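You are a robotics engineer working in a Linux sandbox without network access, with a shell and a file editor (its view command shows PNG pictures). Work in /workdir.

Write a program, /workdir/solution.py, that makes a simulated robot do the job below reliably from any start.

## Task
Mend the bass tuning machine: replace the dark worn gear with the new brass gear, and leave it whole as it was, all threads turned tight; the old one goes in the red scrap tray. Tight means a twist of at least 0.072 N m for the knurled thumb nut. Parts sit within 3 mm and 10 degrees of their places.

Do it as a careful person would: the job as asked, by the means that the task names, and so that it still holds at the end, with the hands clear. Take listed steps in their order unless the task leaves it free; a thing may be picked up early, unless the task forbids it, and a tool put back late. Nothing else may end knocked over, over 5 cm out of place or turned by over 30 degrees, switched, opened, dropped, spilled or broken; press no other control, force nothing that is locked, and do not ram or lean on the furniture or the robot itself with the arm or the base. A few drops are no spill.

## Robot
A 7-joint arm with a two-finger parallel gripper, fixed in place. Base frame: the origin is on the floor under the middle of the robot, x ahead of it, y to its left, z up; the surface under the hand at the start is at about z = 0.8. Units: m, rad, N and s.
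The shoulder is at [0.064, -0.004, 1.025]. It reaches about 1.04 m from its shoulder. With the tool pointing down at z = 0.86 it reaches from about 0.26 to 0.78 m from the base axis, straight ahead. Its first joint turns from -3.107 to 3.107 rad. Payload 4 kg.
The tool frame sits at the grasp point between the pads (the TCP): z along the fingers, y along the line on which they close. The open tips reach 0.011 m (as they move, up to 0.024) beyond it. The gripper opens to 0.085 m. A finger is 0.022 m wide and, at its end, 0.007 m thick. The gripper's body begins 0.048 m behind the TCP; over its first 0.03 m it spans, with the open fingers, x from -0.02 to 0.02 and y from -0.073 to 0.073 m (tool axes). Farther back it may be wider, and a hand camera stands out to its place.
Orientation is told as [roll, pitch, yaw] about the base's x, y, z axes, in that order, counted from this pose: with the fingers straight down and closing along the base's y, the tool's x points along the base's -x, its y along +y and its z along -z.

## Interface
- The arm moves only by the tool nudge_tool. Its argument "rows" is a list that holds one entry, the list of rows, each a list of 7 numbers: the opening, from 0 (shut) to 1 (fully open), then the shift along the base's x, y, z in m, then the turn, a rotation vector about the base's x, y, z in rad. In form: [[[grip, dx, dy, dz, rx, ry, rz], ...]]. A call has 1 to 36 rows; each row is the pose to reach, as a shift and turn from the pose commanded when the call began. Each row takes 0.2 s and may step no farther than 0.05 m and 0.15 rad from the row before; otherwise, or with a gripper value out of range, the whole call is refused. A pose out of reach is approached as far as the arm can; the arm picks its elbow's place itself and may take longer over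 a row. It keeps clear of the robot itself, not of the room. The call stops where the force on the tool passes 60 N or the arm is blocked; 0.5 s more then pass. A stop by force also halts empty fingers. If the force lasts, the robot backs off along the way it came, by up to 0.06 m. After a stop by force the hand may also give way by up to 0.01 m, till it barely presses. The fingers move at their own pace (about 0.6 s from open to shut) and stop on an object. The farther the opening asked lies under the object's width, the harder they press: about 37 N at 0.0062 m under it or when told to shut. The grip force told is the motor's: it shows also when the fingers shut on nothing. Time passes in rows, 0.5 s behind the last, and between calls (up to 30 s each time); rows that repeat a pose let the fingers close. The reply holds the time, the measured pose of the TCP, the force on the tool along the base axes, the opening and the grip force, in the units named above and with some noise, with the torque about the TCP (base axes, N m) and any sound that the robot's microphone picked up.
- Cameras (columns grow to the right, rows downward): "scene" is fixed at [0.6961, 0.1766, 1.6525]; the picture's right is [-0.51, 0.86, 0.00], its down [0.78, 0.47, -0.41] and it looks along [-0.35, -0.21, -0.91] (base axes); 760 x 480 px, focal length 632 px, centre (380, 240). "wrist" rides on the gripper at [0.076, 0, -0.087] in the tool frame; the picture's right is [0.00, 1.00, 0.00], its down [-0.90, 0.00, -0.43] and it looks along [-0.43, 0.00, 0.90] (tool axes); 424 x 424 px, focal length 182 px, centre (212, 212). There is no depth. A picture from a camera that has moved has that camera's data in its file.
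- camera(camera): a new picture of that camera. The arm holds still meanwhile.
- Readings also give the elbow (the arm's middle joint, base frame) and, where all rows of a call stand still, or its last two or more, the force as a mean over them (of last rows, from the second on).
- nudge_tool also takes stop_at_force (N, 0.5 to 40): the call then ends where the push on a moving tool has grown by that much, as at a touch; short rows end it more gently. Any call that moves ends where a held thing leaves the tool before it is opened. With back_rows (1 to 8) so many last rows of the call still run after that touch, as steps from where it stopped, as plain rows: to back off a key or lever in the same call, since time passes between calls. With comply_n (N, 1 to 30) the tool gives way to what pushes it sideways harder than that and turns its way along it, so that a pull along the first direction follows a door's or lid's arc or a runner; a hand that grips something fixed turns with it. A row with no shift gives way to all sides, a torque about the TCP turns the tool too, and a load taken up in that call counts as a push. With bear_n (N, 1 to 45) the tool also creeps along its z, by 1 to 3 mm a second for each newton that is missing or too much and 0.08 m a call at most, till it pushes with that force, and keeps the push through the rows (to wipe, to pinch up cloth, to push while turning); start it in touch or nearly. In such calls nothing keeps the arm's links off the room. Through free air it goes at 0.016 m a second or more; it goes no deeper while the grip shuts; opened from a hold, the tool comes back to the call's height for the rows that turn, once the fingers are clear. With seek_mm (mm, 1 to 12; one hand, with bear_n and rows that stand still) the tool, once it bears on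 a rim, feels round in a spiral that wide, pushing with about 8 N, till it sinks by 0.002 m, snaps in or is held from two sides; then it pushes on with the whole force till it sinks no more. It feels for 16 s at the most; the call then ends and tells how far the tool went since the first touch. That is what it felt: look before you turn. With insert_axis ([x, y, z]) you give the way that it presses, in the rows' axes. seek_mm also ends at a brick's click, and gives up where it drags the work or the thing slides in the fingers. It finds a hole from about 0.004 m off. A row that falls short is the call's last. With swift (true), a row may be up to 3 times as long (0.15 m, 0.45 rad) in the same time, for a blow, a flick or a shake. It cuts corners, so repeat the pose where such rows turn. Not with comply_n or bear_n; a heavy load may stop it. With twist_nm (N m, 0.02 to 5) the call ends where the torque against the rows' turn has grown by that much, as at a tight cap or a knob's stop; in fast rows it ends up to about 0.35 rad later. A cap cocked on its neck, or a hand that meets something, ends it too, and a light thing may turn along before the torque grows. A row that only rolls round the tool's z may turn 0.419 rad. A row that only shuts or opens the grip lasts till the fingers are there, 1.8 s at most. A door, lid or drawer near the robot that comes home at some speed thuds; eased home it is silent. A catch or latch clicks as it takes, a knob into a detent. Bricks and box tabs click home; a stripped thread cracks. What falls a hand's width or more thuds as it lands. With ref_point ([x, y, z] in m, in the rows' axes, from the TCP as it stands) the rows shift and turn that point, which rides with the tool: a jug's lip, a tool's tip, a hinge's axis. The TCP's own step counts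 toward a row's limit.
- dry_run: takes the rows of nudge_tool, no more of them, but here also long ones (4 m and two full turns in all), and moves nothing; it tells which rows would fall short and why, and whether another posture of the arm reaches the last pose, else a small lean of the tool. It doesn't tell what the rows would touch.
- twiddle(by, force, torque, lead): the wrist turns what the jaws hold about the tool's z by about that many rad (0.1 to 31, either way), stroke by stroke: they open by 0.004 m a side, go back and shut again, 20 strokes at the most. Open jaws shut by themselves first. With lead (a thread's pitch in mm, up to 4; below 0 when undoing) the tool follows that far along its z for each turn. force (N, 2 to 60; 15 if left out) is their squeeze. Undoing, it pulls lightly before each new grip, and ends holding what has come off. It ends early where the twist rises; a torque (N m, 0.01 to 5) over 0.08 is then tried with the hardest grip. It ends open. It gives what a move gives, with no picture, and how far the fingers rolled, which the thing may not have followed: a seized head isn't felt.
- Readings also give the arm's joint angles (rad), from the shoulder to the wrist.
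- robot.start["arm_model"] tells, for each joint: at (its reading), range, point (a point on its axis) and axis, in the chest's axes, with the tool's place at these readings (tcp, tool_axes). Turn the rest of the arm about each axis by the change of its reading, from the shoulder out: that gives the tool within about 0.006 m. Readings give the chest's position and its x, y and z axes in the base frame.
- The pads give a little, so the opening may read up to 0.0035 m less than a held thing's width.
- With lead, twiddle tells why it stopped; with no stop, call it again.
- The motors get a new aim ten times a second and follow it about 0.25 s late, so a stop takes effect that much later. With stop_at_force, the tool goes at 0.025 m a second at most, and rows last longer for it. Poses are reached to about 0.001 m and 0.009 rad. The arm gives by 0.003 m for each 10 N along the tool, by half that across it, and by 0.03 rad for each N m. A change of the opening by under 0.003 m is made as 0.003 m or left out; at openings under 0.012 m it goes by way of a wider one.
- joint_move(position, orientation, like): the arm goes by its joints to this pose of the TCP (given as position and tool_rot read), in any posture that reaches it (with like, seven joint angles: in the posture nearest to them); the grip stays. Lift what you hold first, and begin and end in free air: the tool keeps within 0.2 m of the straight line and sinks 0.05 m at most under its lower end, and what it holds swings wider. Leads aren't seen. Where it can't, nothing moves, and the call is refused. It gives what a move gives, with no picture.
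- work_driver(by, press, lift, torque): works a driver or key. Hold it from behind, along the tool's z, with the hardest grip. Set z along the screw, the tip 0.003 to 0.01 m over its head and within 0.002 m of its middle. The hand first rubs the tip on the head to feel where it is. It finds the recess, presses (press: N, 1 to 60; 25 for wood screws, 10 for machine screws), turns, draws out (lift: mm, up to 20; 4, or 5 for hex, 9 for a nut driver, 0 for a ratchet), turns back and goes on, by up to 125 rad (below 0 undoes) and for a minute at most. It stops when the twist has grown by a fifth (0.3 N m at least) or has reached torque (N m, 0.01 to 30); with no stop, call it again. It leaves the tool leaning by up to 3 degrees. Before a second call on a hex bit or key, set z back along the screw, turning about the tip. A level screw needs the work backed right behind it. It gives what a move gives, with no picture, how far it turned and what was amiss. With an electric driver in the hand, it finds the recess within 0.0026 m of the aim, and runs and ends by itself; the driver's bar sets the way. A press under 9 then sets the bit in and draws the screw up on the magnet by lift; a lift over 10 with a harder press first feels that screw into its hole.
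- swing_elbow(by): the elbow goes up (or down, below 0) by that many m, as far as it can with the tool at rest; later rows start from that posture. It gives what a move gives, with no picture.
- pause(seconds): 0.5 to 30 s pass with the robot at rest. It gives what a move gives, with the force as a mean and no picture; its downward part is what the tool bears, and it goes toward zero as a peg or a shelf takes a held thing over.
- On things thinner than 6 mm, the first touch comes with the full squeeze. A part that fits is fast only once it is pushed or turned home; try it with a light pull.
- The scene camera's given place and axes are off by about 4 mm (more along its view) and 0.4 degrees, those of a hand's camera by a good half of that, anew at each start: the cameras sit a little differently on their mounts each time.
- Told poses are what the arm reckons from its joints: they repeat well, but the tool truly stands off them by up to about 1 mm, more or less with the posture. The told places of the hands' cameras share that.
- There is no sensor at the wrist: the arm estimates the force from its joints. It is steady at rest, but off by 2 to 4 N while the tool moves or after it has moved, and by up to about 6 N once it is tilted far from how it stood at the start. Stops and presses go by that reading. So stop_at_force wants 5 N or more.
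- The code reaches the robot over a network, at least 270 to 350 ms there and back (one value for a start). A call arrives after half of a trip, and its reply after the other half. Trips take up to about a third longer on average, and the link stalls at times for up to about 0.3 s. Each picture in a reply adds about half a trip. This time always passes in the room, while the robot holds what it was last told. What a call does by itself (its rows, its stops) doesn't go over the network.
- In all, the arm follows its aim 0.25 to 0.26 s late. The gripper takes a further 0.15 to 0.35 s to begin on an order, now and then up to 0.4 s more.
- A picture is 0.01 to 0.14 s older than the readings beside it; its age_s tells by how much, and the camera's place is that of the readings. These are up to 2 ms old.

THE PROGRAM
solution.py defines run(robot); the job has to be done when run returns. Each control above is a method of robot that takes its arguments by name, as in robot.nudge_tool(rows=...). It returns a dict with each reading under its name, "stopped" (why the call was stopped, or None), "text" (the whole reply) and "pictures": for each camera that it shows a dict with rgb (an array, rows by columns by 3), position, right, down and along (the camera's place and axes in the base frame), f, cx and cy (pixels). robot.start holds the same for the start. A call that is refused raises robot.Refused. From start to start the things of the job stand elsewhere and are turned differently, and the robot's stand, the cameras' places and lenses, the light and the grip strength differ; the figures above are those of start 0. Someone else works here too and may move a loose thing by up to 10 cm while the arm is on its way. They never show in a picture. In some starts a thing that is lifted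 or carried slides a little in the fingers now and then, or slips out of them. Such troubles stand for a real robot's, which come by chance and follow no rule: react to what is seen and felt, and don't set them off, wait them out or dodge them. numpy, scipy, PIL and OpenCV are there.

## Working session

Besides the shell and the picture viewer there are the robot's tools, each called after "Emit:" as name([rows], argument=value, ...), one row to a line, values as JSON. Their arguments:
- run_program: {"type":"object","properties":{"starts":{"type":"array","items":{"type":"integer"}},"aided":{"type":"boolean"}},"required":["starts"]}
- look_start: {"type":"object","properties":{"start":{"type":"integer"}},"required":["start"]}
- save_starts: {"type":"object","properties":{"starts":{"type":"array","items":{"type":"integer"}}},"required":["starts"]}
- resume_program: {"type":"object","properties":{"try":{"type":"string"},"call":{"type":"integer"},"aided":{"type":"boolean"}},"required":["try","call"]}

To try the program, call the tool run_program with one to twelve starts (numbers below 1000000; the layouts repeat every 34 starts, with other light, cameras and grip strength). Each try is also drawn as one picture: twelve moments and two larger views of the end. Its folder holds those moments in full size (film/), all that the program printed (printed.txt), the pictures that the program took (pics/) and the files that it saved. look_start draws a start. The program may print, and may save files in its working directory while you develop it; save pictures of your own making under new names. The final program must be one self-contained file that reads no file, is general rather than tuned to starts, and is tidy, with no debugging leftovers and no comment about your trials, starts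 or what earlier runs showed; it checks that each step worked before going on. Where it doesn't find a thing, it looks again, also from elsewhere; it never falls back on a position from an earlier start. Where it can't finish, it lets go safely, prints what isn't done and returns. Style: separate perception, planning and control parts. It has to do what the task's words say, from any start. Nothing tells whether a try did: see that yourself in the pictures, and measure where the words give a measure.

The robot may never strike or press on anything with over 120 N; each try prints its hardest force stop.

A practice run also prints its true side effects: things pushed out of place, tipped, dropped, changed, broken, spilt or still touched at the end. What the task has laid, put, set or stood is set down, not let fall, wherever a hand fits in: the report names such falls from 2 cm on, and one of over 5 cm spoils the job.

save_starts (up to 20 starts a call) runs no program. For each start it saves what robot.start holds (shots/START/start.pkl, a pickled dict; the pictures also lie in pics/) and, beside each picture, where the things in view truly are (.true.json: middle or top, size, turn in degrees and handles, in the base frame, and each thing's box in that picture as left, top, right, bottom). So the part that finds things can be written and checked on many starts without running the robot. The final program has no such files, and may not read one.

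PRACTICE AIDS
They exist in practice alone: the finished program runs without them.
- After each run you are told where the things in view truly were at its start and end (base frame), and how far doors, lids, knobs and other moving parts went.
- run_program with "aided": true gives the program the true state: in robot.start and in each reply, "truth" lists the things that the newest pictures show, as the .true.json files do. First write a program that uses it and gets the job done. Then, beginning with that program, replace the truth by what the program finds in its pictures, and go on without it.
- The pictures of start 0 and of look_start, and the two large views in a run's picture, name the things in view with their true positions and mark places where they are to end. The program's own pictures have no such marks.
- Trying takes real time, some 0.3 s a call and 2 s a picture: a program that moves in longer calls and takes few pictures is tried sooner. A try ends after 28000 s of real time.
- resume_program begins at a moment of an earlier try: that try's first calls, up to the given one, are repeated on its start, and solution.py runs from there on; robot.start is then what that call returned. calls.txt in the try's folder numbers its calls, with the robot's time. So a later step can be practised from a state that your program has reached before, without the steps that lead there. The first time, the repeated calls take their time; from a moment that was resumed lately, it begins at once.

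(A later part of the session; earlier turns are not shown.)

Emit:
run_program(starts=[58,59,60,61,62,63,64,65,66,67,68,69], aided=true)

```text
start 58: the program ran to its end; ended at 734 s after 193 calls; force stops 0; side effects: none; picture: runs/031_start58/film.png
truly, at the start (base frame, m): new brass gear middle [0.466, -0.092, 0.805], turned 56.0 degrees; white thrust washer middle [0.565, -0.08, 0.856], turned -90.0 degrees; knurled thumb nut middle [0.565, -0.08, 0.864], turned -90.0 degrees; dark worn gear middle [0.565, -0.08, 0.848], turned -90.0 degrees; scrap top [0.571, 0.067, 0.804], turned -79.0 degrees; red scrap tray middle [0.571, 0.067, 0.81], turned -79.0 degrees; second tuning peg middle [0.648, 0.051, 0.833], turned to -0.0 degrees (shut 0.0, open 360.0); first tuning peg middle [0.648, 0.085, 0.833], turned to -0.0 degrees (shut 0.0, open 360.0); third tuning peg middle [0.648, 0.017, 0.833], turned to -0.0 degrees (shut 0.0, open 360.0)
truly, at the end (base frame, m): new brass gear middle [0.565, -0.08, 0.848], turned 90.0 degrees; white thrust washer middle [0.565, -0.08, 0.856], turned 22.0 degrees; knurled thumb nut middle [0.565, -0.08, 0.864], turned -165.0 degrees; dark worn gear middle [0.57, 0.069, 0.808], turned -90.0 degrees; scrap top [0.571, 0.067, 0.804], turned -79.0 degrees; red scrap tray middle [0.571, 0.067, 0.81], turned -79.0 degrees; third tuning peg middle [0.648, 0.017, 0.833], turned to -0.0 degrees (shut 0.0, open 360.0); second tuning peg middle [0.648, 0.051, 0.833], turned to -0.0 degrees (shut 0.0, open 360.0); first tuning peg middle [0.648, 0.085, 0.833], turned to -0.0 degrees (shut 0.0, open 360.0); black test probe middle [0.695, -0.12, 0.806], turned -90.0 degrees; red test probe middle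 [0.695, -0.2, 0.806], turned -90.0 degrees; nine volt battery middle [0.648, -0.3, 0.808], turned 180.0 degrees; sixth tuning peg middle [0.752, 0.017, 0.833], turned to 0.0 degrees (shut 0.0, open 360.0); fifth tuning peg middle [0.752, 0.051, 0.833], turned to 0.0 degrees (shut 0.0, open 360.0); fourth tuning peg middle [0.752, 0.085, 0.833], turned to 0.0 degrees (shut 0.0, open 360.0); cork-faced neck rest middle [0.7, 0.2, 0.818], turned -90.0 degrees
truly, parts that move: second tuning peg turns from 0 (shut) to 360 (open) degrees: -0 at the start, -0 to -0 on the way, -0 at the end; first tuning peg turns from 0 (shut) to 360 (open) degrees: -0 at the start, -0 to -0 on the way, -0 at the end; third tuning peg turns from 0 (shut) to 360 (open) degrees: -0 at the start, -0 to -0 on the way, -0 at the end; sixth tuning peg turns from 0 (shut) to 360 (open) degrees: 0 at the start, 0 to 0 on the way, 0 at the end; fifth tuning peg turns from 0 (shut) to 360 (open) degrees: 0 at the start, 0 to 0 on the way, 0 at the end; fourth tuning peg turns from 0 (shut) to 360 (open) degrees: 0 at the start, 0 to 0 on the way, 0 at the end; third string post turns from 0 (shut) to 360 (open) degrees: -0 at the start, -0 to -0 on the way, -0 at the end; sixth string post turns from 0 (shut) to 360 (open) degrees: 0 at the start, 0 to 0 on the way, 0 at the end
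Done: the brass gear is in, the nut is tight and the worn gear lies in the tray.

start 59: the program ran to its end; ended at 715 s after 169 calls; force stops 0; side effects: none; picture: runs/031_start59/film.png
truly, at the start (base frame, m): new brass gear middle [0.652, -0.192, 0.805], turned 82.0 degrees; white thrust washer middle [0.615, -0.03, 0.856], turned -90.0 degrees; knurled thumb nut middle [0.615, -0.03, 0.864], turned -90.0 degrees; dark worn gear middle [0.615, -0.03, 0.848], turned -90.0 degrees; scrap top [0.675, 0.104, 0.804], turned -86.0 degrees
truly, at the end (base frame, m): new brass gear middle [0.615, -0.03, 0.848], turned 88.0 degrees; white thrust washer middle [0.615, -0.03, 0.856], turned -98.0 degrees; knurled thumb nut middle [0.615, -0.03, 0.864], turned -108.0 degrees; dark worn gear middle [0.664, 0.105, 0.808], turned -90.0 degrees; scrap top [0.675, 0.104, 0.804], turned -86.0 degrees; third tuning peg middle [0.698, 0.067, 0.833], turned to -0.0 degrees (shut 0.0, open 360.0); second tuning peg middle [0.698, 0.101, 0.833], turned to -0.0 degrees (shut 0.0, open 360.0); red scrap tray middle [0.675, 0.104, 0.81], turned -86.0 degrees; first tuning peg middle [0.698, 0.135, 0.833], turned to -0.0 degrees (shut 0.0, open 360.0); black test probe middle [0.745, -0.07, 0.806], turned -90.0 degrees; red test probe middle [0.745, -0.15, 0.806], turned -90.0 degrees; nine volt battery middle [0.698, -0.25, 0.808], turned 180.0 degrees; sixth tuning peg middle [0.802, 0.067, 0.833], turned to 0.0 degrees (shut 0.0, open 360.0); fifth tuning peg middle [0.802, 0.101, 0.833], turned to 0.0 degrees (shut 0.0, open 360.0); fourth tuning peg middle [0.802, 0.135, 0.833], turned to 0.0 degrees (shut 0.0, open 360.0); cork-faced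 neck rest middle [0.75, 0.25, 0.818], turned -90.0 degrees
truly, parts that move: third tuning peg turns from 0 (shut) to 360 (open) degrees: -0 at the start, -0 to -0 on the way, -0 at the end; second tuning peg turns from 0 (shut) to 360 (open) degrees: -0 at the start, -0 to -0 on the way, -0 at the end; sixth tuning peg turns from 0 (shut) to 360 (open) degrees: 0 at the start, 0 to 0 on the way, 0 at the end; first tuning peg turns from 0 (shut) to 360 (open) degrees: -0 at the start, -0 to -0 on the way, -0 at the end; fifth tuning peg turns from 0 (shut) to 360 (open) degrees: 0 at the start, 0 to 0 on the way, 0 at the end; fourth tuning peg turns from 0 (shut) to 360 (open) degrees: 0 at the start, 0 to 0 on the way, 0 at the end; third string post turns from 0 (shut) to 360 (open) degrees: -0 at the start, -0 to -0 on the way, -0 at the end; sixth string post turns from 0 (shut) to 360 (open) degrees: 0 at the start, 0 to 0 on the way, 0 at the end
Done: the brass gear is in, the nut is tight and the worn gear lies in the tray.

start 60: the program ran to its end; ended at 731 s after 180 calls; force stops 0; side effects: none; picture: runs/031_start60/film.png
truly, at the start (base frame, m): new brass gear middle [0.357, 0.49, 0.805], turned -131.0 degrees; knurled thumb nut middle [0.18, 0.565, 0.864], turned 0.0 degrees; dark worn gear middle [0.18, 0.565, 0.848], turned 0.0 degrees; scrap top [0.033, 0.647, 0.804], turned 20.0 degrees; third tuning peg middle [0.083, 0.648, 0.833], turned to -0.0 degrees (shut 0.0, open 360.0); second tuning peg middle [0.049, 0.648, 0.833], turned to -0.0 degrees (shut 0.0, open 360.0)
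truly, at the end (base frame, m): new brass gear middle [0.18, 0.565, 0.848], turned -97.0 degrees; white thrust washer middle [0.18, 0.565, 0.856], turned -8.0 degrees; knurled thumb nut middle [0.18, 0.565, 0.864], turned -7.0 degrees; dark worn gear middle [0.009, 0.62, 0.808], turned 0.0 degrees; scrap top [0.033, 0.647, 0.804], turned 20.0 degrees; third tuning peg middle [0.083, 0.648, 0.833], turned to -0.0 degrees (shut 0.0, open 360.0); second tuning peg middle [0.049, 0.648, 0.833], turned to -0.0 degrees (shut 0.0, open 360.0); first tuning peg middle [0.015, 0.648, 0.833], turned to -0.0 degrees (shut 0.0, open 360.0); red scrap tray middle [0.033, 0.647, 0.81], turned 20.0 degrees; black test probe middle [0.22, 0.695, 0.806], turned 0.0 degrees; red test probe middle [0.3, 0.695, 0.806], turned 0.0 degrees; sixth tuning peg middle [0.083, 0.752, 0.833], turned to 0.0 degrees (shut 0.0, open 360.0); fifth tuning peg middle [0.049, 0.752, 0.833], turned to 0.0 degrees (shut 0.0, open 360.0); fourth tuning peg middle [0.015, 0.752, 0.833], turned to 0.0 degrees (shut 0.0, open 360.0); cork-faced neck rest middle [-0.1, 0.7, 0.818], turned 0.0 degrees
truly, parts that move: third tuning peg turns from 0 (shut) to 360 (open) degrees: -0 at the start, -0 to -0 on the way, -0 at the end; second tuning peg turns from 0 (shut) to 360 (open) degrees: -0 at the start, -0 to -0 on the way, -0 at the end; second string post turns from 0 (shut) to 360 (open) degrees: -0 at the start, -0 to -0 on the way, -0 at the end; first tuning peg turns from 0 (shut) to 360 (open) degrees: -0 at the start, -0 to -0 on the way, -0 at the end; sixth tuning peg turns from 0 (shut) to 360 (open) degrees: 0 at the start, 0 to 0 on the way, 0 at the end; fifth tuning peg turns from 0 (shut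) to 360 (open) degrees: 0 at the start, 0 to 0 on the way, 0 at the end; fourth tuning peg turns from 0 (shut) to 360 (open) degrees: 0 at the start, 0 to 0 on the way, 0 at the end; third string post turns from 0 (shut) to 360 (open) degrees: -0 at the start, -0 to -0 on the way, -0 at the end
Not done: put the worn gear in the scrap tray (the hand finds no room round the worn gear).

start 61: the program ran to its end; ended at 701 s after 169 calls; force stops 0; side effects: none; picture: runs/031_start61/film.png
truly, at the start (base frame, m): new brass gear middle [0.602, -0.083, 0.805], turned -114.0 degrees; knurled thumb nut middle [0.715, -0.08, 0.864], turned -90.0 degrees; dark worn gear middle [0.715, -0.08, 0.848], turned -90.0 degrees; scrap top [0.745, 0.113, 0.804], turned -84.0 degrees; red scrap tray middle [0.745, 0.113, 0.81], turned -84.0 degrees; second tuning peg middle [0.798, 0.051, 0.833], turned to -0.0 degrees (shut 0.0, open 360.0); first tuning peg middle [0.798, 0.085, 0.833], turned to -0.0 degrees (shut 0.0, open 360.0); third tuning peg middle [0.798, 0.017, 0.833], turned to -0.0 degrees (shut 0.0, open 360.0)
truly, at the end (base frame, m): new brass gear middle [0.715, -0.08, 0.848], turned -93.0 degrees; white thrust washer middle [0.715, -0.08, 0.856], turned -73.0 degrees; knurled thumb nut middle [0.715, -0.08, 0.864], turned -108.0 degrees; dark worn gear middle [0.745, 0.116, 0.808], turned -90.0 degrees; scrap top [0.745, 0.113, 0.804], turned -84.0 degrees; third tuning peg middle [0.798, 0.017, 0.833], turned to -0.0 degrees (shut 0.0, open 360.0); second tuning peg middle [0.798, 0.051, 0.833], turned to -0.0 degrees (shut 0.0, open 360.0); red scrap tray middle [0.745, 0.113, 0.81], turned -84.0 degrees; first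 tuning peg middle [0.798, 0.085, 0.833], turned to -0.0 degrees (shut 0.0, open 360.0); black test probe middle [0.845, -0.12, 0.806], turned -90.0 degrees; red test probe middle [0.845, -0.2, 0.806], turned -90.0 degrees; nine volt battery middle [0.798, -0.3, 0.808], turned 180.0 degrees; sixth tuning peg middle [0.902, 0.017, 0.833], turned to 0.0 degrees (shut 0.0, open 360.0); fifth tuning peg middle [0.902, 0.051, 0.833], turned to 0.0 degrees (shut 0.0, open 360.0); fourth tuning peg middle [0.902, 0.085, 0.833], turned to 0.0 degrees (shut 0.0, open 360.0); cork-faced neck rest middle [0.85, 0.2, 0.818], turned -90.0 degrees
truly, parts that move: second tuning peg turns from 0 (shut) to 360 (open) degrees: -0 at the start, -0 to -0 on the way, -0 at the end; first tuning peg turns from 0 (shut) to 360 (open) degrees: -0 at the start, -0 to -0 on the way, -0 at the end; third tuning peg turns from 0 (shut) to 360 (open) degrees: -0 at the start, -0 to -0 on the way, -0 at the end; sixth tuning peg turns from 0 (shut) to 360 (open) degrees: 0 at the start, 0 to 0 on the way, 0 at the end; fifth tuning peg turns from 0 (shut) to 360 (open) degrees: 0 at the start, 0 to 0 on the way, 0 at the end; fourth tuning peg turns from 0 (shut) to 360 (open) degrees: 0 at the start, 0 to 0 on the way, 0 at the end; third string post turns from 0 (shut) to 360 (open) degrees: -0 at the start, -0 to -0 on the way, -0 at the end; sixth string post turns from 0 (shut) to 360 (open) degrees: 0 at the start, 0 to 0 on the way, 0 at the end
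Done: the brass gear is in, the nut is tight and the worn gear lies in the tray.

start 62: the program ran to its end; ended at 700 s after 169 calls; force stops 0; side effects: none; picture: runs/031_start62/film.png
truly, at the start (base frame, m): new brass gear middle [0.614, -0.23, 0.805], turned 179.0 degrees; knurled thumb nut middle [0.615, -0.08, 0.864], turned -90.0 degrees; dark worn gear middle [0.615, -0.08, 0.848], turned -90.0 degrees; scrap top [0.647, 0.057, 0.804], turned -77.0 degrees; third tuning peg middle [0.698, 0.017, 0.833], turned to -0.0 degrees (shut 0.0, open 360.0); red scrap tray middle [0.647, 0.057, 0.81], turned -77.0 degrees; second tuning peg middle [0.698, 0.051, 0.833], turned to -0.0 degrees (shut 0.0, open 360.0); first tuning peg middle [0.698, 0.085, 0.833], turned to -0.0 degrees (shut 0.0, open 360.0); black test probe middle [0.745, -0.12, 0.806], turned -90.0 degrees; red test probe middle [0.745, -0.2, 0.806], turned -90.0 degrees; nine volt battery middle [0.698, -0.3, 0.808], turned 180.0 degrees; sixth tuning peg middle [0.802, 0.017, 0.833], turned to 0.0 degrees (shut 0.0, open 360.0); fifth tuning peg middle [0.802, 0.051, 0.833], turned to 0.0 degrees (shut 0.0, open 360.0); fourth tuning peg middle [0.802, 0.085, 0.833], turned to 0.0 degrees (shut 0.0, open 360.0)
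truly, at the end (base frame, m): new brass gear middle [0.615, -0.08, 0.848], turned 178.0 degrees; white thrust washer middle [0.615, -0.08, 0.856], turned -53.0 degrees; knurled thumb nut middle [0.615, -0.08, 0.864], turned -88.0 degrees; dark worn gear middle [0.647, 0.063, 0.808], turned -90.0 degrees; scrap top [0.647, 0.057, 0.804], turned -77.0 degrees; red scrap tray middle [0.647, 0.057, 0.81], turned -77.0 degrees; third tuning peg middle [0.698, 0.017, 0.833], turned to -0.0 degrees (shut 0.0, open 360.0); second tuning peg middle [0.698, 0.051, 0.833], turned to -0.0 degrees (shut 0.0, open 360.0); first tuning peg middle [0.698, 0.085, 0.833], turned to -0.0 degrees (shut 0.0, open 360.0); black test probe middle [0.745, -0.12, 0.806], turned -90.0 degrees; red test probe middle [0.745, -0.2, 0.806], turned -90.0 degrees; nine volt battery middle [0.698, -0.3, 0.808], turned 180.0 degrees; sixth tuning peg middle [0.802, 0.017, 0.833], turned to 0.0 degrees (shut 0.0, open 360.0); fifth tuning peg middle [0.802, 0.051, 0.833], turned to 0.0 degrees (shut 0.0, open 360.0); fourth tuning peg middle [0.802, 0.085, 0.833], turned to 0.0 degrees (shut 0.0, open 360.0); cork-faced neck rest middle [0.75, 0.2, 0.818], turned -90.0 degrees
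truly, parts that move: third tuning peg turns from 0 (shut) to 360 (open) degrees: -0 at the start, -0 to -0 on the way, -0 at the end; second tuning peg turns from 0 (shut) to 360 (open) degrees: -0 at the start, -0 to -0 on the way, -0 at the end; first tuning peg turns from 0 (shut) to 360 (open) degrees: -0 at the start, -0 to -0 on the way, -0 at the end; sixth tuning peg turns from 0 (shut) to 360 (open) degrees: 0 at the start, 0 to 0 on the way, 0 at the end; fifth tuning peg turns from 0 (shut) to 360 (open) degrees: 0 at the start, 0 to 0 on the way, 0 at the end; fourth tuning peg turns from 0 (shut) to 360 (open) degrees: 0 at the start, 0 to 0 on the way, 0 at the end; third string post turns from 0 (shut) to 360 (open) degrees: -0 at the start, -0 to -0 on the way, -0 at the end; sixth string post turns from 0 (shut) to 360 (open) degrees: 0 at the start, 0 to 0 on the way, 0 at the end
Done: the brass gear is in, the nut is tight and the worn gear lies in the tray.

start 63: the program ran to its end; ended at 811 s after 232 calls; force stops 0; side effects: none; picture: runs/031_start63/film.png
truly, at the start (base frame, m): new brass gear middle [0.604, -0.204, 0.805], turned -38.0 degrees; knurled thumb nut middle [0.615, -0.03, 0.864], turned -90.0 degrees; dark worn gear middle [0.615, -0.03, 0.848], turned -90.0 degrees; scrap top [0.632, 0.264, 0.804], turned -122.0 degrees; third tuning peg middle [0.698, 0.067, 0.833], turned to -0.0 degrees (shut 0.0, open 360.0); second tuning peg middle [0.698, 0.101, 0.833], turned to -0.0 degrees (shut 0.0, open 360.0); first tuning peg middle [0.698, 0.135, 0.833], turned to -0.0 degrees (shut 0.0, open 360.0)
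truly, at the end (base frame, m): new brass gear middle [0.615, -0.03, 0.848], turned -3.0 degrees; white thrust washer middle [0.615, -0.03, 0.856], turned -104.0 degrees; knurled thumb nut middle [0.615, -0.03, 0.864], turned 75.0 degrees; dark worn gear middle [0.623, 0.254, 0.808], turned -83.0 degrees; scrap top [0.632, 0.264, 0.804], turned -122.0 degrees; third tuning peg middle [0.698, 0.067, 0.833], turned to -0.0 degrees (shut 0.0, open 360.0); second tuning peg middle [0.698, 0.101, 0.833], turned to -0.0 degrees (shut 0.0, open 360.0); first tuning peg middle [0.698, 0.135, 0.833], turned to -0.0 degrees (shut 0.0, open 360.0); black test probe middle [0.745, -0.07, 0.806], turned -90.0 degrees; red test probe middle [0.745, -0.15, 0.806], turned -90.0 degrees; nine volt battery middle [0.698, -0.25, 0.808], turned 180.0 degrees; sixth tuning peg middle [0.802, 0.067, 0.833], turned to 0.0 degrees (shut 0.0, open 360.0); red scrap tray middle [0.632, 0.264, 0.81], turned -122.0 degrees; fifth tuning peg middle [0.802, 0.101, 0.833], turned to 0.0 degrees (shut 0.0, open 360.0); fourth tuning peg middle [0.802, 0.135, 0.833], turned to 0.0 degrees (shut 0.0, open 360.0); cork-faced neck rest middle [0.75, 0.25, 0.818], turned -90.0 degrees
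truly, parts that move: third tuning peg turns from 0 (shut) to 360 (open) degrees: -0 at the start, -0 to -0 on the way, -0 at the end; second tuning peg turns from 0 (shut) to 360 (open) degrees: -0 at the start, -0 to -0 on the way, -0 at the end; first tuning peg turns from 0 (shut) to 360 (open) degrees: -0 at the start, -0 to -0 on the way, -0 at the end; sixth tuning peg turns from 0 (shut) to 360 (open) degrees: 0 at the start, 0 to 0 on the way, 0 at the end; fifth tuning peg turns from 0 (shut) to 360 (open) degrees: 0 at the start, 0 to 0 on the way, 0 at the end; fourth tuning peg turns from 0 (shut) to 360 (open) degrees: 0 at the start, 0 to 0 on the way, 0 at the end; third string post turns from 0 (shut) to 360 (open) degrees: -0 at the start, -0 to -0 on the way, -0 at the end; sixth string post turns from 0 (shut) to 360 (open) degrees: 0 at the start, 0 to 0 on the way, 0 at the end
Done: the brass gear is in, the nut is tight and the worn gear lies in the tray.

start 64: the program ran to its end; ended at 720 s after 169 calls; force stops 0; side effects: none; picture: runs/031_start64/film.png
truly, at the start (base frame, m): new brass gear middle [0.642, -0.36, 0.805], turned 156.0 degrees; knurled thumb nut middle [0.665, -0.13, 0.864], turned -90.0 degrees; dark worn gear middle [0.665, -0.13, 0.848], turned -90.0 degrees; scrap top [0.532, -0.098, 0.804], turned 59.0 degrees
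truly, at the end (base frame, m): new brass gear middle [0.665, -0.13, 0.848], turned 178.0 degrees; white thrust washer middle [0.665, -0.13, 0.856], turned -91.0 degrees; knurled thumb nut middle [0.665, -0.13, 0.864], turned -81.0 degrees; dark worn gear middle [0.536, -0.093, 0.808], turned -90.0 degrees; scrap top [0.532, -0.098, 0.804], turned 59.0 degrees; red scrap tray middle [0.532, -0.098, 0.81], turned 59.0 degrees; third tuning peg middle [0.748, -0.033, 0.833], turned to -0.0 degrees (shut 0.0, open 360.0); second tuning peg middle [0.748, 0.001, 0.833], turned to -0.0 degrees (shut 0.0, open 360.0); first tuning peg middle [0.748, 0.035, 0.833], turned to -0.0 degrees (shut 0.0, open 360.0); black test probe middle [0.795, -0.17, 0.806], turned -90.0 degrees; fifth string post middle [0.821, 0.001, 0.857], turned to 0.0 degrees (shut 0.0, open 360.0); red test probe middle [0.795, -0.25, 0.806], turned -90.0 degrees; nine volt battery middle [0.748, -0.35, 0.808], turned -180.0 degrees; sixth tuning peg middle [0.852, -0.033, 0.833], turned to 0.0 degrees (shut 0.0, open 360.0); fifth tuning peg middle [0.852, 0.001, 0.833], turned to 0.0 degrees (shut 0.0, open 360.0); fourth tuning peg middle [0.852, 0.035, 0.833], turned to 0.0 degrees (shut 0.0, open 360.0)
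truly, parts that move: third tuning peg turns from 0 (shut) to 360 (open) degrees: -0 at the start, -0 to -0 on the way, -0 at the end; second tuning peg turns from 0 (shut) to 360 (open) degrees: -0 at the start, -0 to -0 on the way, -0 at the end; fifth string post turns from 0 (shut) to 360 (open) degrees: 0 at the start, 0 to 0 on the way, 0 at the end; first tuning peg turns from 0 (shut) to 360 (open) degrees: -0 at the start, -0 to -0 on the way, -0 at the end; sixth tuning peg turns from 0 (shut) to 360 (open) degrees: 0 at the start, 0 to 0 on the way, 0 at the end; fifth tuning peg turns from 0 (shut) to 360 (open) degrees: 0 at the start, 0 to 0 on the way, 0 at the end; fourth tuning peg turns from 0 (shut) to 360 (open) degrees: 0 at the start, 0 to 0 on the way, 0 at the end; first string post turns from 0 (shut) to 360 (open) degrees: -0 at the start, -0 to -0 on the way, -0 at the end
Done: the brass gear is in, the nut is tight and the worn gear lies in the tray.

start 65: the program ran to its end; ended at 751 s after 189 calls; force stops 0; side effects: none; picture: runs/031_start65/film.png
truly, at the start (base frame, m): new brass gear middle [0.469, -0.403, 0.805], turned -171.0 degrees; white thrust washer middle [0.615, -0.18, 0.856], turned -90.0 degrees; knurled thumb nut middle [0.615, -0.18, 0.864], turned -90.0 degrees; dark worn gear middle [0.615, -0.18, 0.848], turned -90.0 degrees; scrap top [0.685, -0.025, 0.804], turned -57.0 degrees; first tuning peg middle [0.698, -0.015, 0.833], turned to -0.0 degrees (shut 0.0, open 360.0); second tuning peg middle [0.698, -0.049, 0.833], turned to -0.0 degrees (shut 0.0, open 360.0); red scrap tray middle [0.685, -0.025, 0.81], turned -57.0 degrees; third tuning peg middle [0.698, -0.083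, 0.833], turned to -0.0 degrees (shut 0.0, open 360.0); cork-faced neck rest middle [0.75, 0.1, 0.818], turned -90.0 degrees; fourth tuning peg middle [0.802, -0.015, 0.833], turned to 0.0 degrees (shut 0.0, open 360.0); fifth tuning peg middle [0.802, -0.049, 0.833], turned to 0.0 degrees (shut 0.0, open 360.0)
truly, at the end (base frame, m): new brass gear middle [0.615, -0.18, 0.848], turned -92.0 degrees; white thrust washer middle [0.615, -0.181, 0.856], turned -79.0 degrees; knurled thumb nut middle [0.615, -0.18, 0.864], turned -84.0 degrees; dark worn gear middle [0.66, -0.012, 0.808], turned -90.0 degrees; scrap top [0.685, -0.025, 0.804], turned -57.0 degrees; third tuning peg middle [0.698, -0.083, 0.833], turned to -0.0 degrees (shut 0.0, open 360.0); second tuning peg middle [0.698, -0.049, 0.833], turned to -0.0 degrees (shut 0.0, open 360.0); first tuning peg middle [0.698, -0.015, 0.833], turned to -0.0 degrees (shut 0.0, open 360.0); red scrap tray middle [0.685, -0.025, 0.81], turned -57.0 degrees; black test probe middle [0.745, -0.22, 0.806], turned -90.0 degrees; red test probe middle [0.745, -0.3, 0.806], turned -90.0 degrees; sixth tuning peg middle [0.802, -0.083, 0.833], turned to 0.0 degrees (shut 0.0, open 360.0); fifth tuning peg middle [0.802, -0.049, 0.833], turned to 0.0 degrees (shut 0.0, open 360.0); fourth tuning peg middle [0.802, -0.015, 0.833], turned to 0.0 degrees (shut 0.0, open 360.0); cork-faced neck rest middle [0.75, 0.1, 0.818], turned -90.0 degrees
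truly, parts that move: first tuning peg turns from 0 (shut) to 360 (open) degrees: -0 at the start, -0 to -0 on the way, -0 at the end; second tuning peg turns from 0 (shut) to 360 (open) degrees: -0 at the start, -0 to -0 on the way, -0 at the end; third tuning peg turns from 0 (shut) to 360 (open) degrees: -0 at the start, -0 to -0 on the way, -0 at the end; fourth tuning peg turns from 0 (shut) to 360 (open) degrees: 0 at the start, 0 to 0 on the way, 0 at the end; fifth tuning peg turns from 0 (shut) to 360 (open) degrees: 0 at the start, 0 to 0 on the way, 0 at the end; sixth tuning peg turns from 0 (shut) to 360 (open) degrees: 0 at the start, 0 to 0 on the way, 0 at the end; second string post turns from 0 (shut) to 360 (open) degrees: -0 at the start, -0 to -0 on the way, -0 at the end; first string post turns from 0 (shut) to 360 (open) degrees: -0 at the start, -0 to -0 on the way, -0 at the end
Done: the brass gear is in, the nut is tight and the worn gear lies in the tray.

start 66: the program ran to its end; ended at 781 s after 203 calls; force stops 0; side effects: none; picture: runs/031_start66/film.png
truly, at the start (base frame, m): new brass gear middle [0.659, -0.237, 0.805], turned 175.0 degrees; white thrust washer middle [0.665, -0.13, 0.856], turned -90.0 degrees; knurled thumb nut middle [0.665, -0.13, 0.864], turned -90.0 degrees; dark worn gear middle [0.665, -0.13, 0.848], turned -90.0 degrees; scrap top [0.701, 0.018, 0.804], turned -93.0 degrees
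truly, at the end (base frame, m): new brass gear middle [0.665, -0.13, 0.848], turned -92.0 degrees; white thrust washer middle [0.665, -0.13, 0.856], turned -70.0 degrees; knurled thumb nut middle [0.665, -0.13, 0.864], turned -123.0 degrees; dark worn gear middle [0.701, 0.012, 0.808], turned -81.0 degrees; scrap top [0.701, 0.018, 0.804], turned -93.0 degrees; third tuning peg middle [0.748, -0.033, 0.833], turned to -0.0 degrees (shut 0.0, open 360.0); red scrap tray middle [0.701, 0.018, 0.81], turned -93.0 degrees; second tuning peg middle [0.748, 0.001, 0.833], turned to -0.0 degrees (shut 0.0, open 360.0); first tuning peg middle [0.748, 0.035, 0.833], turned to -0.0 degrees (shut 0.0, open 360.0); first string post middle [0.779, 0.035, 0.857], turned to -0.0 degrees (shut 0.0, open 360.0); black test probe middle [0.795, -0.17, 0.806], turned -90.0 degrees; red test probe middle [0.795, -0.25, 0.806], turned -90.0 degrees; sixth tuning peg middle [0.852, -0.033, 0.833], turned to 0.0 degrees (shut 0.0, open 360.0); fifth tuning peg middle [0.852, 0.001, 0.833], turned to 0.0 degrees (shut 0.0, open 360.0); fourth tuning peg middle [0.852, 0.035, 0.833], turned to 0.0 degrees (shut 0.0, open 360.0); cork-faced neck rest middle [0.8, 0.15, 0.818], turned -90.0 degrees
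truly, parts that move: third tuning peg turns from 0 (shut) to 360 (open) degrees: -0 at the start, -0 to -0 on the way, -0 at the end; second tuning peg turns from 0 (shut) to 360 (open) degrees: -0 at the start, -0 to -0 on the way, -0 at the end; first string post turns from 0 (shut) to 360 (open) degrees: -0 at the start, -0 to -0 on the way, -0 at the end; first tuning peg turns from 0 (shut) to 360 (open) degrees: -0 at the start, -0 to -0 on the way, -0 at the end; sixth tuning peg turns from 0 (shut) to 360 (open) degrees: 0 at the start, 0 to 0 on the way, 0 at the end; fifth tuning peg turns from 0 (shut) to 360 (open) degrees: 0 at the start, 0 to 0 on the way, 0 at the end; fourth tuning peg turns from 0 (shut) to 360 (open) degrees: 0 at the start, 0 to 0 on the way, 0 at the end; sixth string post turns from 0 (shut) to 360 (open) degrees: 0 at the start, 0 to 0 on the way, 0 at the end
Done: the brass gear is in, the nut is tight and the worn gear lies in the tray.

start 67: the program ran to its end; ended at 721 s after 169 calls; force stops 0; side effects: none; picture: runs/031_start67/film.png
truly, at the start (base frame, m): new brass gear middle [0.498, -0.288, 0.805], turned 149.0 degrees; knurled thumb nut middle [0.665, -0.13, 0.864], turned -90.0 degrees; dark worn gear middle [0.665, -0.13, 0.848], turned -90.0 degrees; scrap top [0.67, 0.156, 0.804], turned -56.0 degrees
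truly, at the end (base frame, m): new brass gear middle [0.665, -0.13, 0.848], turned 176.0 degrees; white thrust washer middle [0.665, -0.131, 0.856], turned -87.0 degrees; knurled thumb nut middle [0.665, -0.13, 0.864], turned -91.0 degrees; dark worn gear middle [0.671, 0.155, 0.808], turned -90.0 degrees; scrap top [0.67, 0.156, 0.804], turned -56.0 degrees; third tuning peg middle [0.748, -0.033, 0.833], turned to -0.0 degrees (shut 0.0, open 360.0); second tuning peg middle [0.748, 0.001, 0.833], turned to -0.0 degrees (shut 0.0, open 360.0); first tuning peg middle [0.748, 0.035, 0.833], turned to -0.0 degrees (shut 0.0, open 360.0); black test probe middle [0.795, -0.17, 0.806], turned -90.0 degrees; red test probe middle [0.795, -0.25, 0.806], turned -90.0 degrees; nine volt battery middle [0.748, -0.35, 0.808], turned 180.0 degrees; red scrap tray middle [0.67, 0.156, 0.81], turned -56.0 degrees; sixth tuning peg middle [0.852, -0.033, 0.833], turned to 0.0 degrees (shut 0.0, open 360.0); fifth tuning peg middle [0.852, 0.001, 0.833], turned to 0.0 degrees (shut 0.0, open 360.0); fourth tuning peg middle [0.852, 0.035, 0.833], turned to 0.0 degrees (shut 0.0, open 360.0); cork-faced neck rest middle [0.8, 0.15, 0.818], turned -90.0 degrees
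truly, parts that move: third tuning peg turns from 0 (shut) to 360 (open) degrees: -0 at the start, -0 to -0 on the way, -0 at the end; second tuning peg turns from 0 (shut) to 360 (open) degrees: -0 at the start, -0 to -0 on the way, -0 at the end; first tuning peg turns from 0 (shut) to 360 (open) degrees: -0 at the start, -0 to -0 on the way, -0 at the end; sixth tuning peg turns from 0 (shut) to 360 (open) degrees: 0 at the start, 0 to 0 on the way, 0 at the end; fifth tuning peg turns from 0 (shut) to 360 (open) degrees: 0 at the start, 0 to 0 on the way, 0 at the end; fourth tuning peg turns from 0 (shut) to 360 (open) degrees: 0 at the start, 0 to 0 on the way, 0 at the end; first string post turns from 0 (shut) to 360 (open) degrees: -0 at the start, -0 to -0 on the way, -0 at the end; sixth string post turns from 0 (shut) to 360 (open) degrees: 0 at the start, 0 to 0 on the way, 0 at the end
Done: the brass gear is in, the nut is tight and the worn gear lies in the tray.

start 68: the program ran to its end; ended at 753 s after 203 calls; force stops 0; side effects: none; picture: runs/031_start68/film.png
truly, at the start (base frame, m): new brass gear middle [0.499, -0.084, 0.805], turned 79.0 degrees; white thrust washer middle [0.565, -0.03, 0.856], turned -90.0 degrees; knurled thumb nut middle [0.565, -0.03, 0.864], turned -90.0 degrees; dark worn gear middle [0.565, -0.03, 0.848], turned -90.0 degrees; scrap top [0.572, 0.146, 0.804], turned -122.0 degrees; third tuning peg middle [0.648, 0.067, 0.833], turned to -0.0 degrees (shut 0.0, open 360.0); third string post middle [0.679, 0.067, 0.857], turned to -0.0 degrees (shut 0.0, open 360.0); second tuning peg middle [0.648, 0.101, 0.833], turned to -0.0 degrees (shut 0.0, open 360.0); black test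 probe middle [0.695, -0.07, 0.806], turned -90.0 degrees; red scrap tray middle [0.572, 0.146, 0.81], turned -122.0 degrees; sixth string post middle [0.721, 0.067, 0.857], turned to 0.0 degrees (shut 0.0, open 360.0); red test probe middle [0.695, -0.15, 0.806], turned -90.0 degrees; first tuning peg middle [0.648, 0.135, 0.833], turned to -0.0 degrees (shut 0.0, open 360.0); nine volt battery middle [0.648, -0.25, 0.808], turned 180.0 degrees; first string post middle [0.679, 0.135, 0.857], turned to -0.0 degrees (shut 0.0, open 360.0); fifth string post middle [0.721, 0.101, 0.857], turned to 0.0 degrees (shut 0.0, open 360.0)
truly, at the end (base frame, m): new brass gear middle [0.565, -0.031, 0.848], turned 90.0 degrees; white thrust washer middle [0.565, -0.031, 0.856], turned -79.0 degrees; knurled thumb nut middle [0.565, -0.03, 0.864], turned 170.0 degrees; dark worn gear middle [0.575, 0.148, 0.808], turned -81.0 degrees; scrap top [0.572, 0.146, 0.804], turned -122.0 degrees; third tuning peg middle [0.648, 0.067, 0.833], turned to -0.0 degrees (shut 0.0, open 360.0); red scrap tray middle [0.572, 0.146, 0.81], turned -122.0 degrees; third string post middle [0.679, 0.067, 0.857], turned to -0.0 degrees (shut 0.0, open 360.0); second tuning peg middle [0.648, 0.101, 0.833], turned to -0.0 degrees (shut 0.0, open 360.0); first tuning peg middle [0.648, 0.135, 0.833], turned to -0.0 degrees (shut 0.0, open 360.0); first string post middle [0.679, 0.135, 0.857], turned to -0.0 degrees (shut 0.0, open 360.0); black test probe middle [0.695, -0.07, 0.806], turned -90.0 degrees; sixth string post middle [0.721, 0.067, 0.857], turned to 0.0 degrees (shut 0.0, open 360.0); fifth string post middle [0.721, 0.101, 0.857], turned to 0.0 degrees (shut 0.0, open 360.0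); red test probe middle [0.695, -0.15, 0.806], turned -90.0 degrees; fourth string post middle [0.721, 0.135, 0.857], turned to 0.0 degrees (shut 0.0, open 360.0)
truly, parts that move: third tuning peg turns from 0 (shut) to 360 (open) degrees: -0 at the start, -0 to -0 on the way, -0 at the end; third string post turns from 0 (shut) to 360 (open) degrees: -0 at the start, -0 to -0 on the way, -0 at the end; second tuning peg turns from 0 (shut) to 360 (open) degrees: -0 at the start, -0 to -0 on the way, -0 at the end; sixth string post turns from 0 (shut) to 360 (open) degrees: 0 at the start, 0 to 0 on the way, 0 at the end; first tuning peg turns from 0 (shut) to 360 (open) degrees: -0 at the start, -0 to -0 on the way, -0 at the end; first string post turns from 0 (shut) to 360 (open) degrees: -0 at the start, -0 to -0 on the way, -0 at the end; fifth string post turns from 0 (shut) to 360 (open) degrees: 0 at the start, 0 to 0 on the way, 0 at the end; sixth tuning peg turns from 0 (shut) to 360 (open) degrees: 0 at the start, 0 to 0 on the way, 0 at the end
Done: the brass gear is in, the nut is tight and the worn gear lies in the tray.

start 69: the program ran to its end; ended at 743 s after 182 calls; force stops 0; side effects: none; picture: runs/031_start69/film.png
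truly, at the start (base frame, m): new brass gear middle [0.611, -0.179, 0.805], turned -172.0 degrees; knurled thumb nut middle [0.615, -0.08, 0.864], turned -90.0 degrees; dark worn gear middle [0.615, -0.08, 0.848], turned -90.0 degrees; scrap top [0.478, -0.061, 0.804], turned 78.0 degrees
truly, at the end (base frame, m): new brass gear middle [0.615, -0.08, 0.848], turned -94.0 degrees; white thrust washer middle [0.616, -0.08, 0.856], turned -102.0 degrees; knurled thumb nut middle [0.615, -0.08, 0.864], turned -90.0 degrees; dark worn gear middle [0.479, -0.059, 0.808], turned -90.0 degrees; scrap top [0.478, -0.061, 0.804], turned 78.0 degrees; red scrap tray middle [0.478, -0.061, 0.81], turned 78.0 degrees; third tuning peg middle [0.698, 0.017, 0.833], turned to -0.0 degrees (shut 0.0, open 360.0); second tuning peg middle [0.698, 0.051, 0.833], turned to -0.0 degrees (shut 0.0, open 360.0); first tuning peg middle [0.698, 0.085, 0.833], turned to -0.0 degrees (shut 0.0, open 360.0); black test probe middle [0.745, -0.12, 0.806], turned -90.0 degrees; red test probe middle [0.745, -0.2, 0.806], turned -90.0 degrees; nine volt battery middle [0.698, -0.3, 0.808], turned 180.0 degrees; sixth tuning peg middle [0.802, 0.017, 0.833], turned to 0.0 degrees (shut 0.0, open 360.0); fifth tuning peg middle [0.802, 0.051, 0.833], turned to 0.0 degrees (shut 0.0, open 360.0); fourth tuning peg middle [0.802, 0.085, 0.833], turned to 0.0 degrees (shut 0.0, open 360.0); cork-faced neck rest middle [0.75, 0.2, 0.818], turned -90.0 degrees
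truly, parts that move: third tuning peg turns from 0 (shut) to 360 (open) degrees: -0 at the start, -0 to -0 on the way, -0 at the end; second tuning peg turns from 0 (shut) to 360 (open) degrees: -0 at the start, -0 to -0 on the way, -0 at the end; first tuning peg turns from 0 (shut) to 360 (open) degrees: -0 at the start, -0 to -0 on the way, -0 at the end; sixth tuning peg turns from 0 (shut) to 360 (open) degrees: 0 at the start, 0 to 0 on the way, 0 at the end; fifth tuning peg turns from 0 (shut) to 360 (open) degrees: 0 at the start, 0 to 0 on the way, 0 at the end; fourth tuning peg turns from 0 (shut) to 360 (open) degrees: 0 at the start, 0 to 0 on the way, 0 at the end; third string post turns from 0 (shut) to 360 (open) degrees: -0 at the start, -0 to -0 on the way, -0 at the end; sixth string post turns from 0 (shut) to 360 (open) degrees: 0 at the start, 0 to 0 on the way, 0 at the end
Done: the brass gear is in, the nut is tight and the worn gear lies in the tray.
```

```bash
cd /workdir/dev; python sm.py 031; python slips.py 031
```

```text
031_start58 END gear+0 old2/808 picks 4 trays 1 feel | SLIP#54off [washer] drop#54
031_start59 END gear-2 old11/808 picks 3 trays 1 feel 70.8 | h(1.7,0.5) h(2.0,0.5) h(1.3,0.8) h(1.7,1.0)
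031_start60 END gear-7 old36/808 picks 4 trays 1 feel 44.7 53.7 | NOTRAY#80 drop#80 !! pick_up Failure('the hand finds no room round the worn gear') !! take_off Failure('the hand finds no room round the worn gear') NOTRAY#91 h(1.4,0.7) h(1.8,-0.2)
031_start61 END gear-3 old3/808 picks 3 trays 1 feel 70.7 | h(1.6,-1.0)
031_start62 END gear-2 old5/808 picks 3 trays 1 feel |
031_start63 END gear-3 old13/808 picks 7 trays 1 feel | SLIP#70discard_worn_gear drop#70 h(1.6,-0.1) h(1.9,-0.2) h(2.2,-0.9)
031_start64 END gear-2 old6/808 picks 3 trays 1 feel |
031_start65 END gear-2 old28/808 picks 4 trays 1 feel | h(1.8,0.3) SLIP#144fit [nut] drop#144
031_start66 END gear-2 old5/808 picks 5 trays 1 feel | SLIP#36off [nut] drop#36
031_start67 END gear-4 old1/808 picks 3 trays 1 feel | h(1.6,0.3) h(1.7,0.2)
031_start68 END gear+0 old3/808 picks 5 trays 1 feel | h(1.9,0.4) h(1.6,0.0)
031_start69 END gear-4 old2/808 picks 4 trays 1 feel 70.7 | h(1.7,-0.3) h(1.7,-1.5) h(0.5,-1.7)
031_start58 #54 REAL tak washer at [-131  -51  105] lands [-164  -16    3] -17/0 feel 0.0532 looks 1 picks 1 
031_start63 #70 REAL dis old at [-22 199 110] lands [ -7 145   5] -72/0 feel 0.0443 looks 2 picks 2 
031_start65 #144 REAL fit nut at [-40   0 106] lands [-52  -1   5] -67/0 feel 0.0591 looks 1 picks 1 
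031_start66 #36 REAL tak nut at [-111    0  105] lands [-147    1    5] -133/0 feel 0.0593 looks 2 picks 2 
```

```bash
cd /workdir; ls; ls dev; wc -l src/*.py; cat dev/build.sh
```

```text
dev
pics
runs
shots
solution.py
src
start0
view
P.py
aided.py
base.py
build.sh
crop.py
e1.py
e2.py
e3.py
exp.sh
fit1.py
fit2.py
geo.py
inj.sh
lg.sh
mont.py
res.sh
sh.py
show.py
slide.py
slips.py
sm.py
src_bak1
src_bak2
t1.py
t10.py
t11.py
t12.py
t2.py
t3.py
t4.py
t5.py
t6.py
t8.py
t9.py
tr.py
  112 src/a_model.py
  397 src/b_perception.py
  210 src/c_planning.py
  698 src/d_control.py
   86 src/z_dev.py
 1503 total
#!/bin/bash
cd /workdir/src
if [ "$1" = final ]; then cat a_*.py b_*.py c_*.py d_*.py > ../solution.py; else cat a_*.py b_*.py c_*.py d_*.py z_dev.py > ../solution.py; fi
python -c "compile(open('../solution.py').read(),'s','exec')" && wc -l ../solution.py
```

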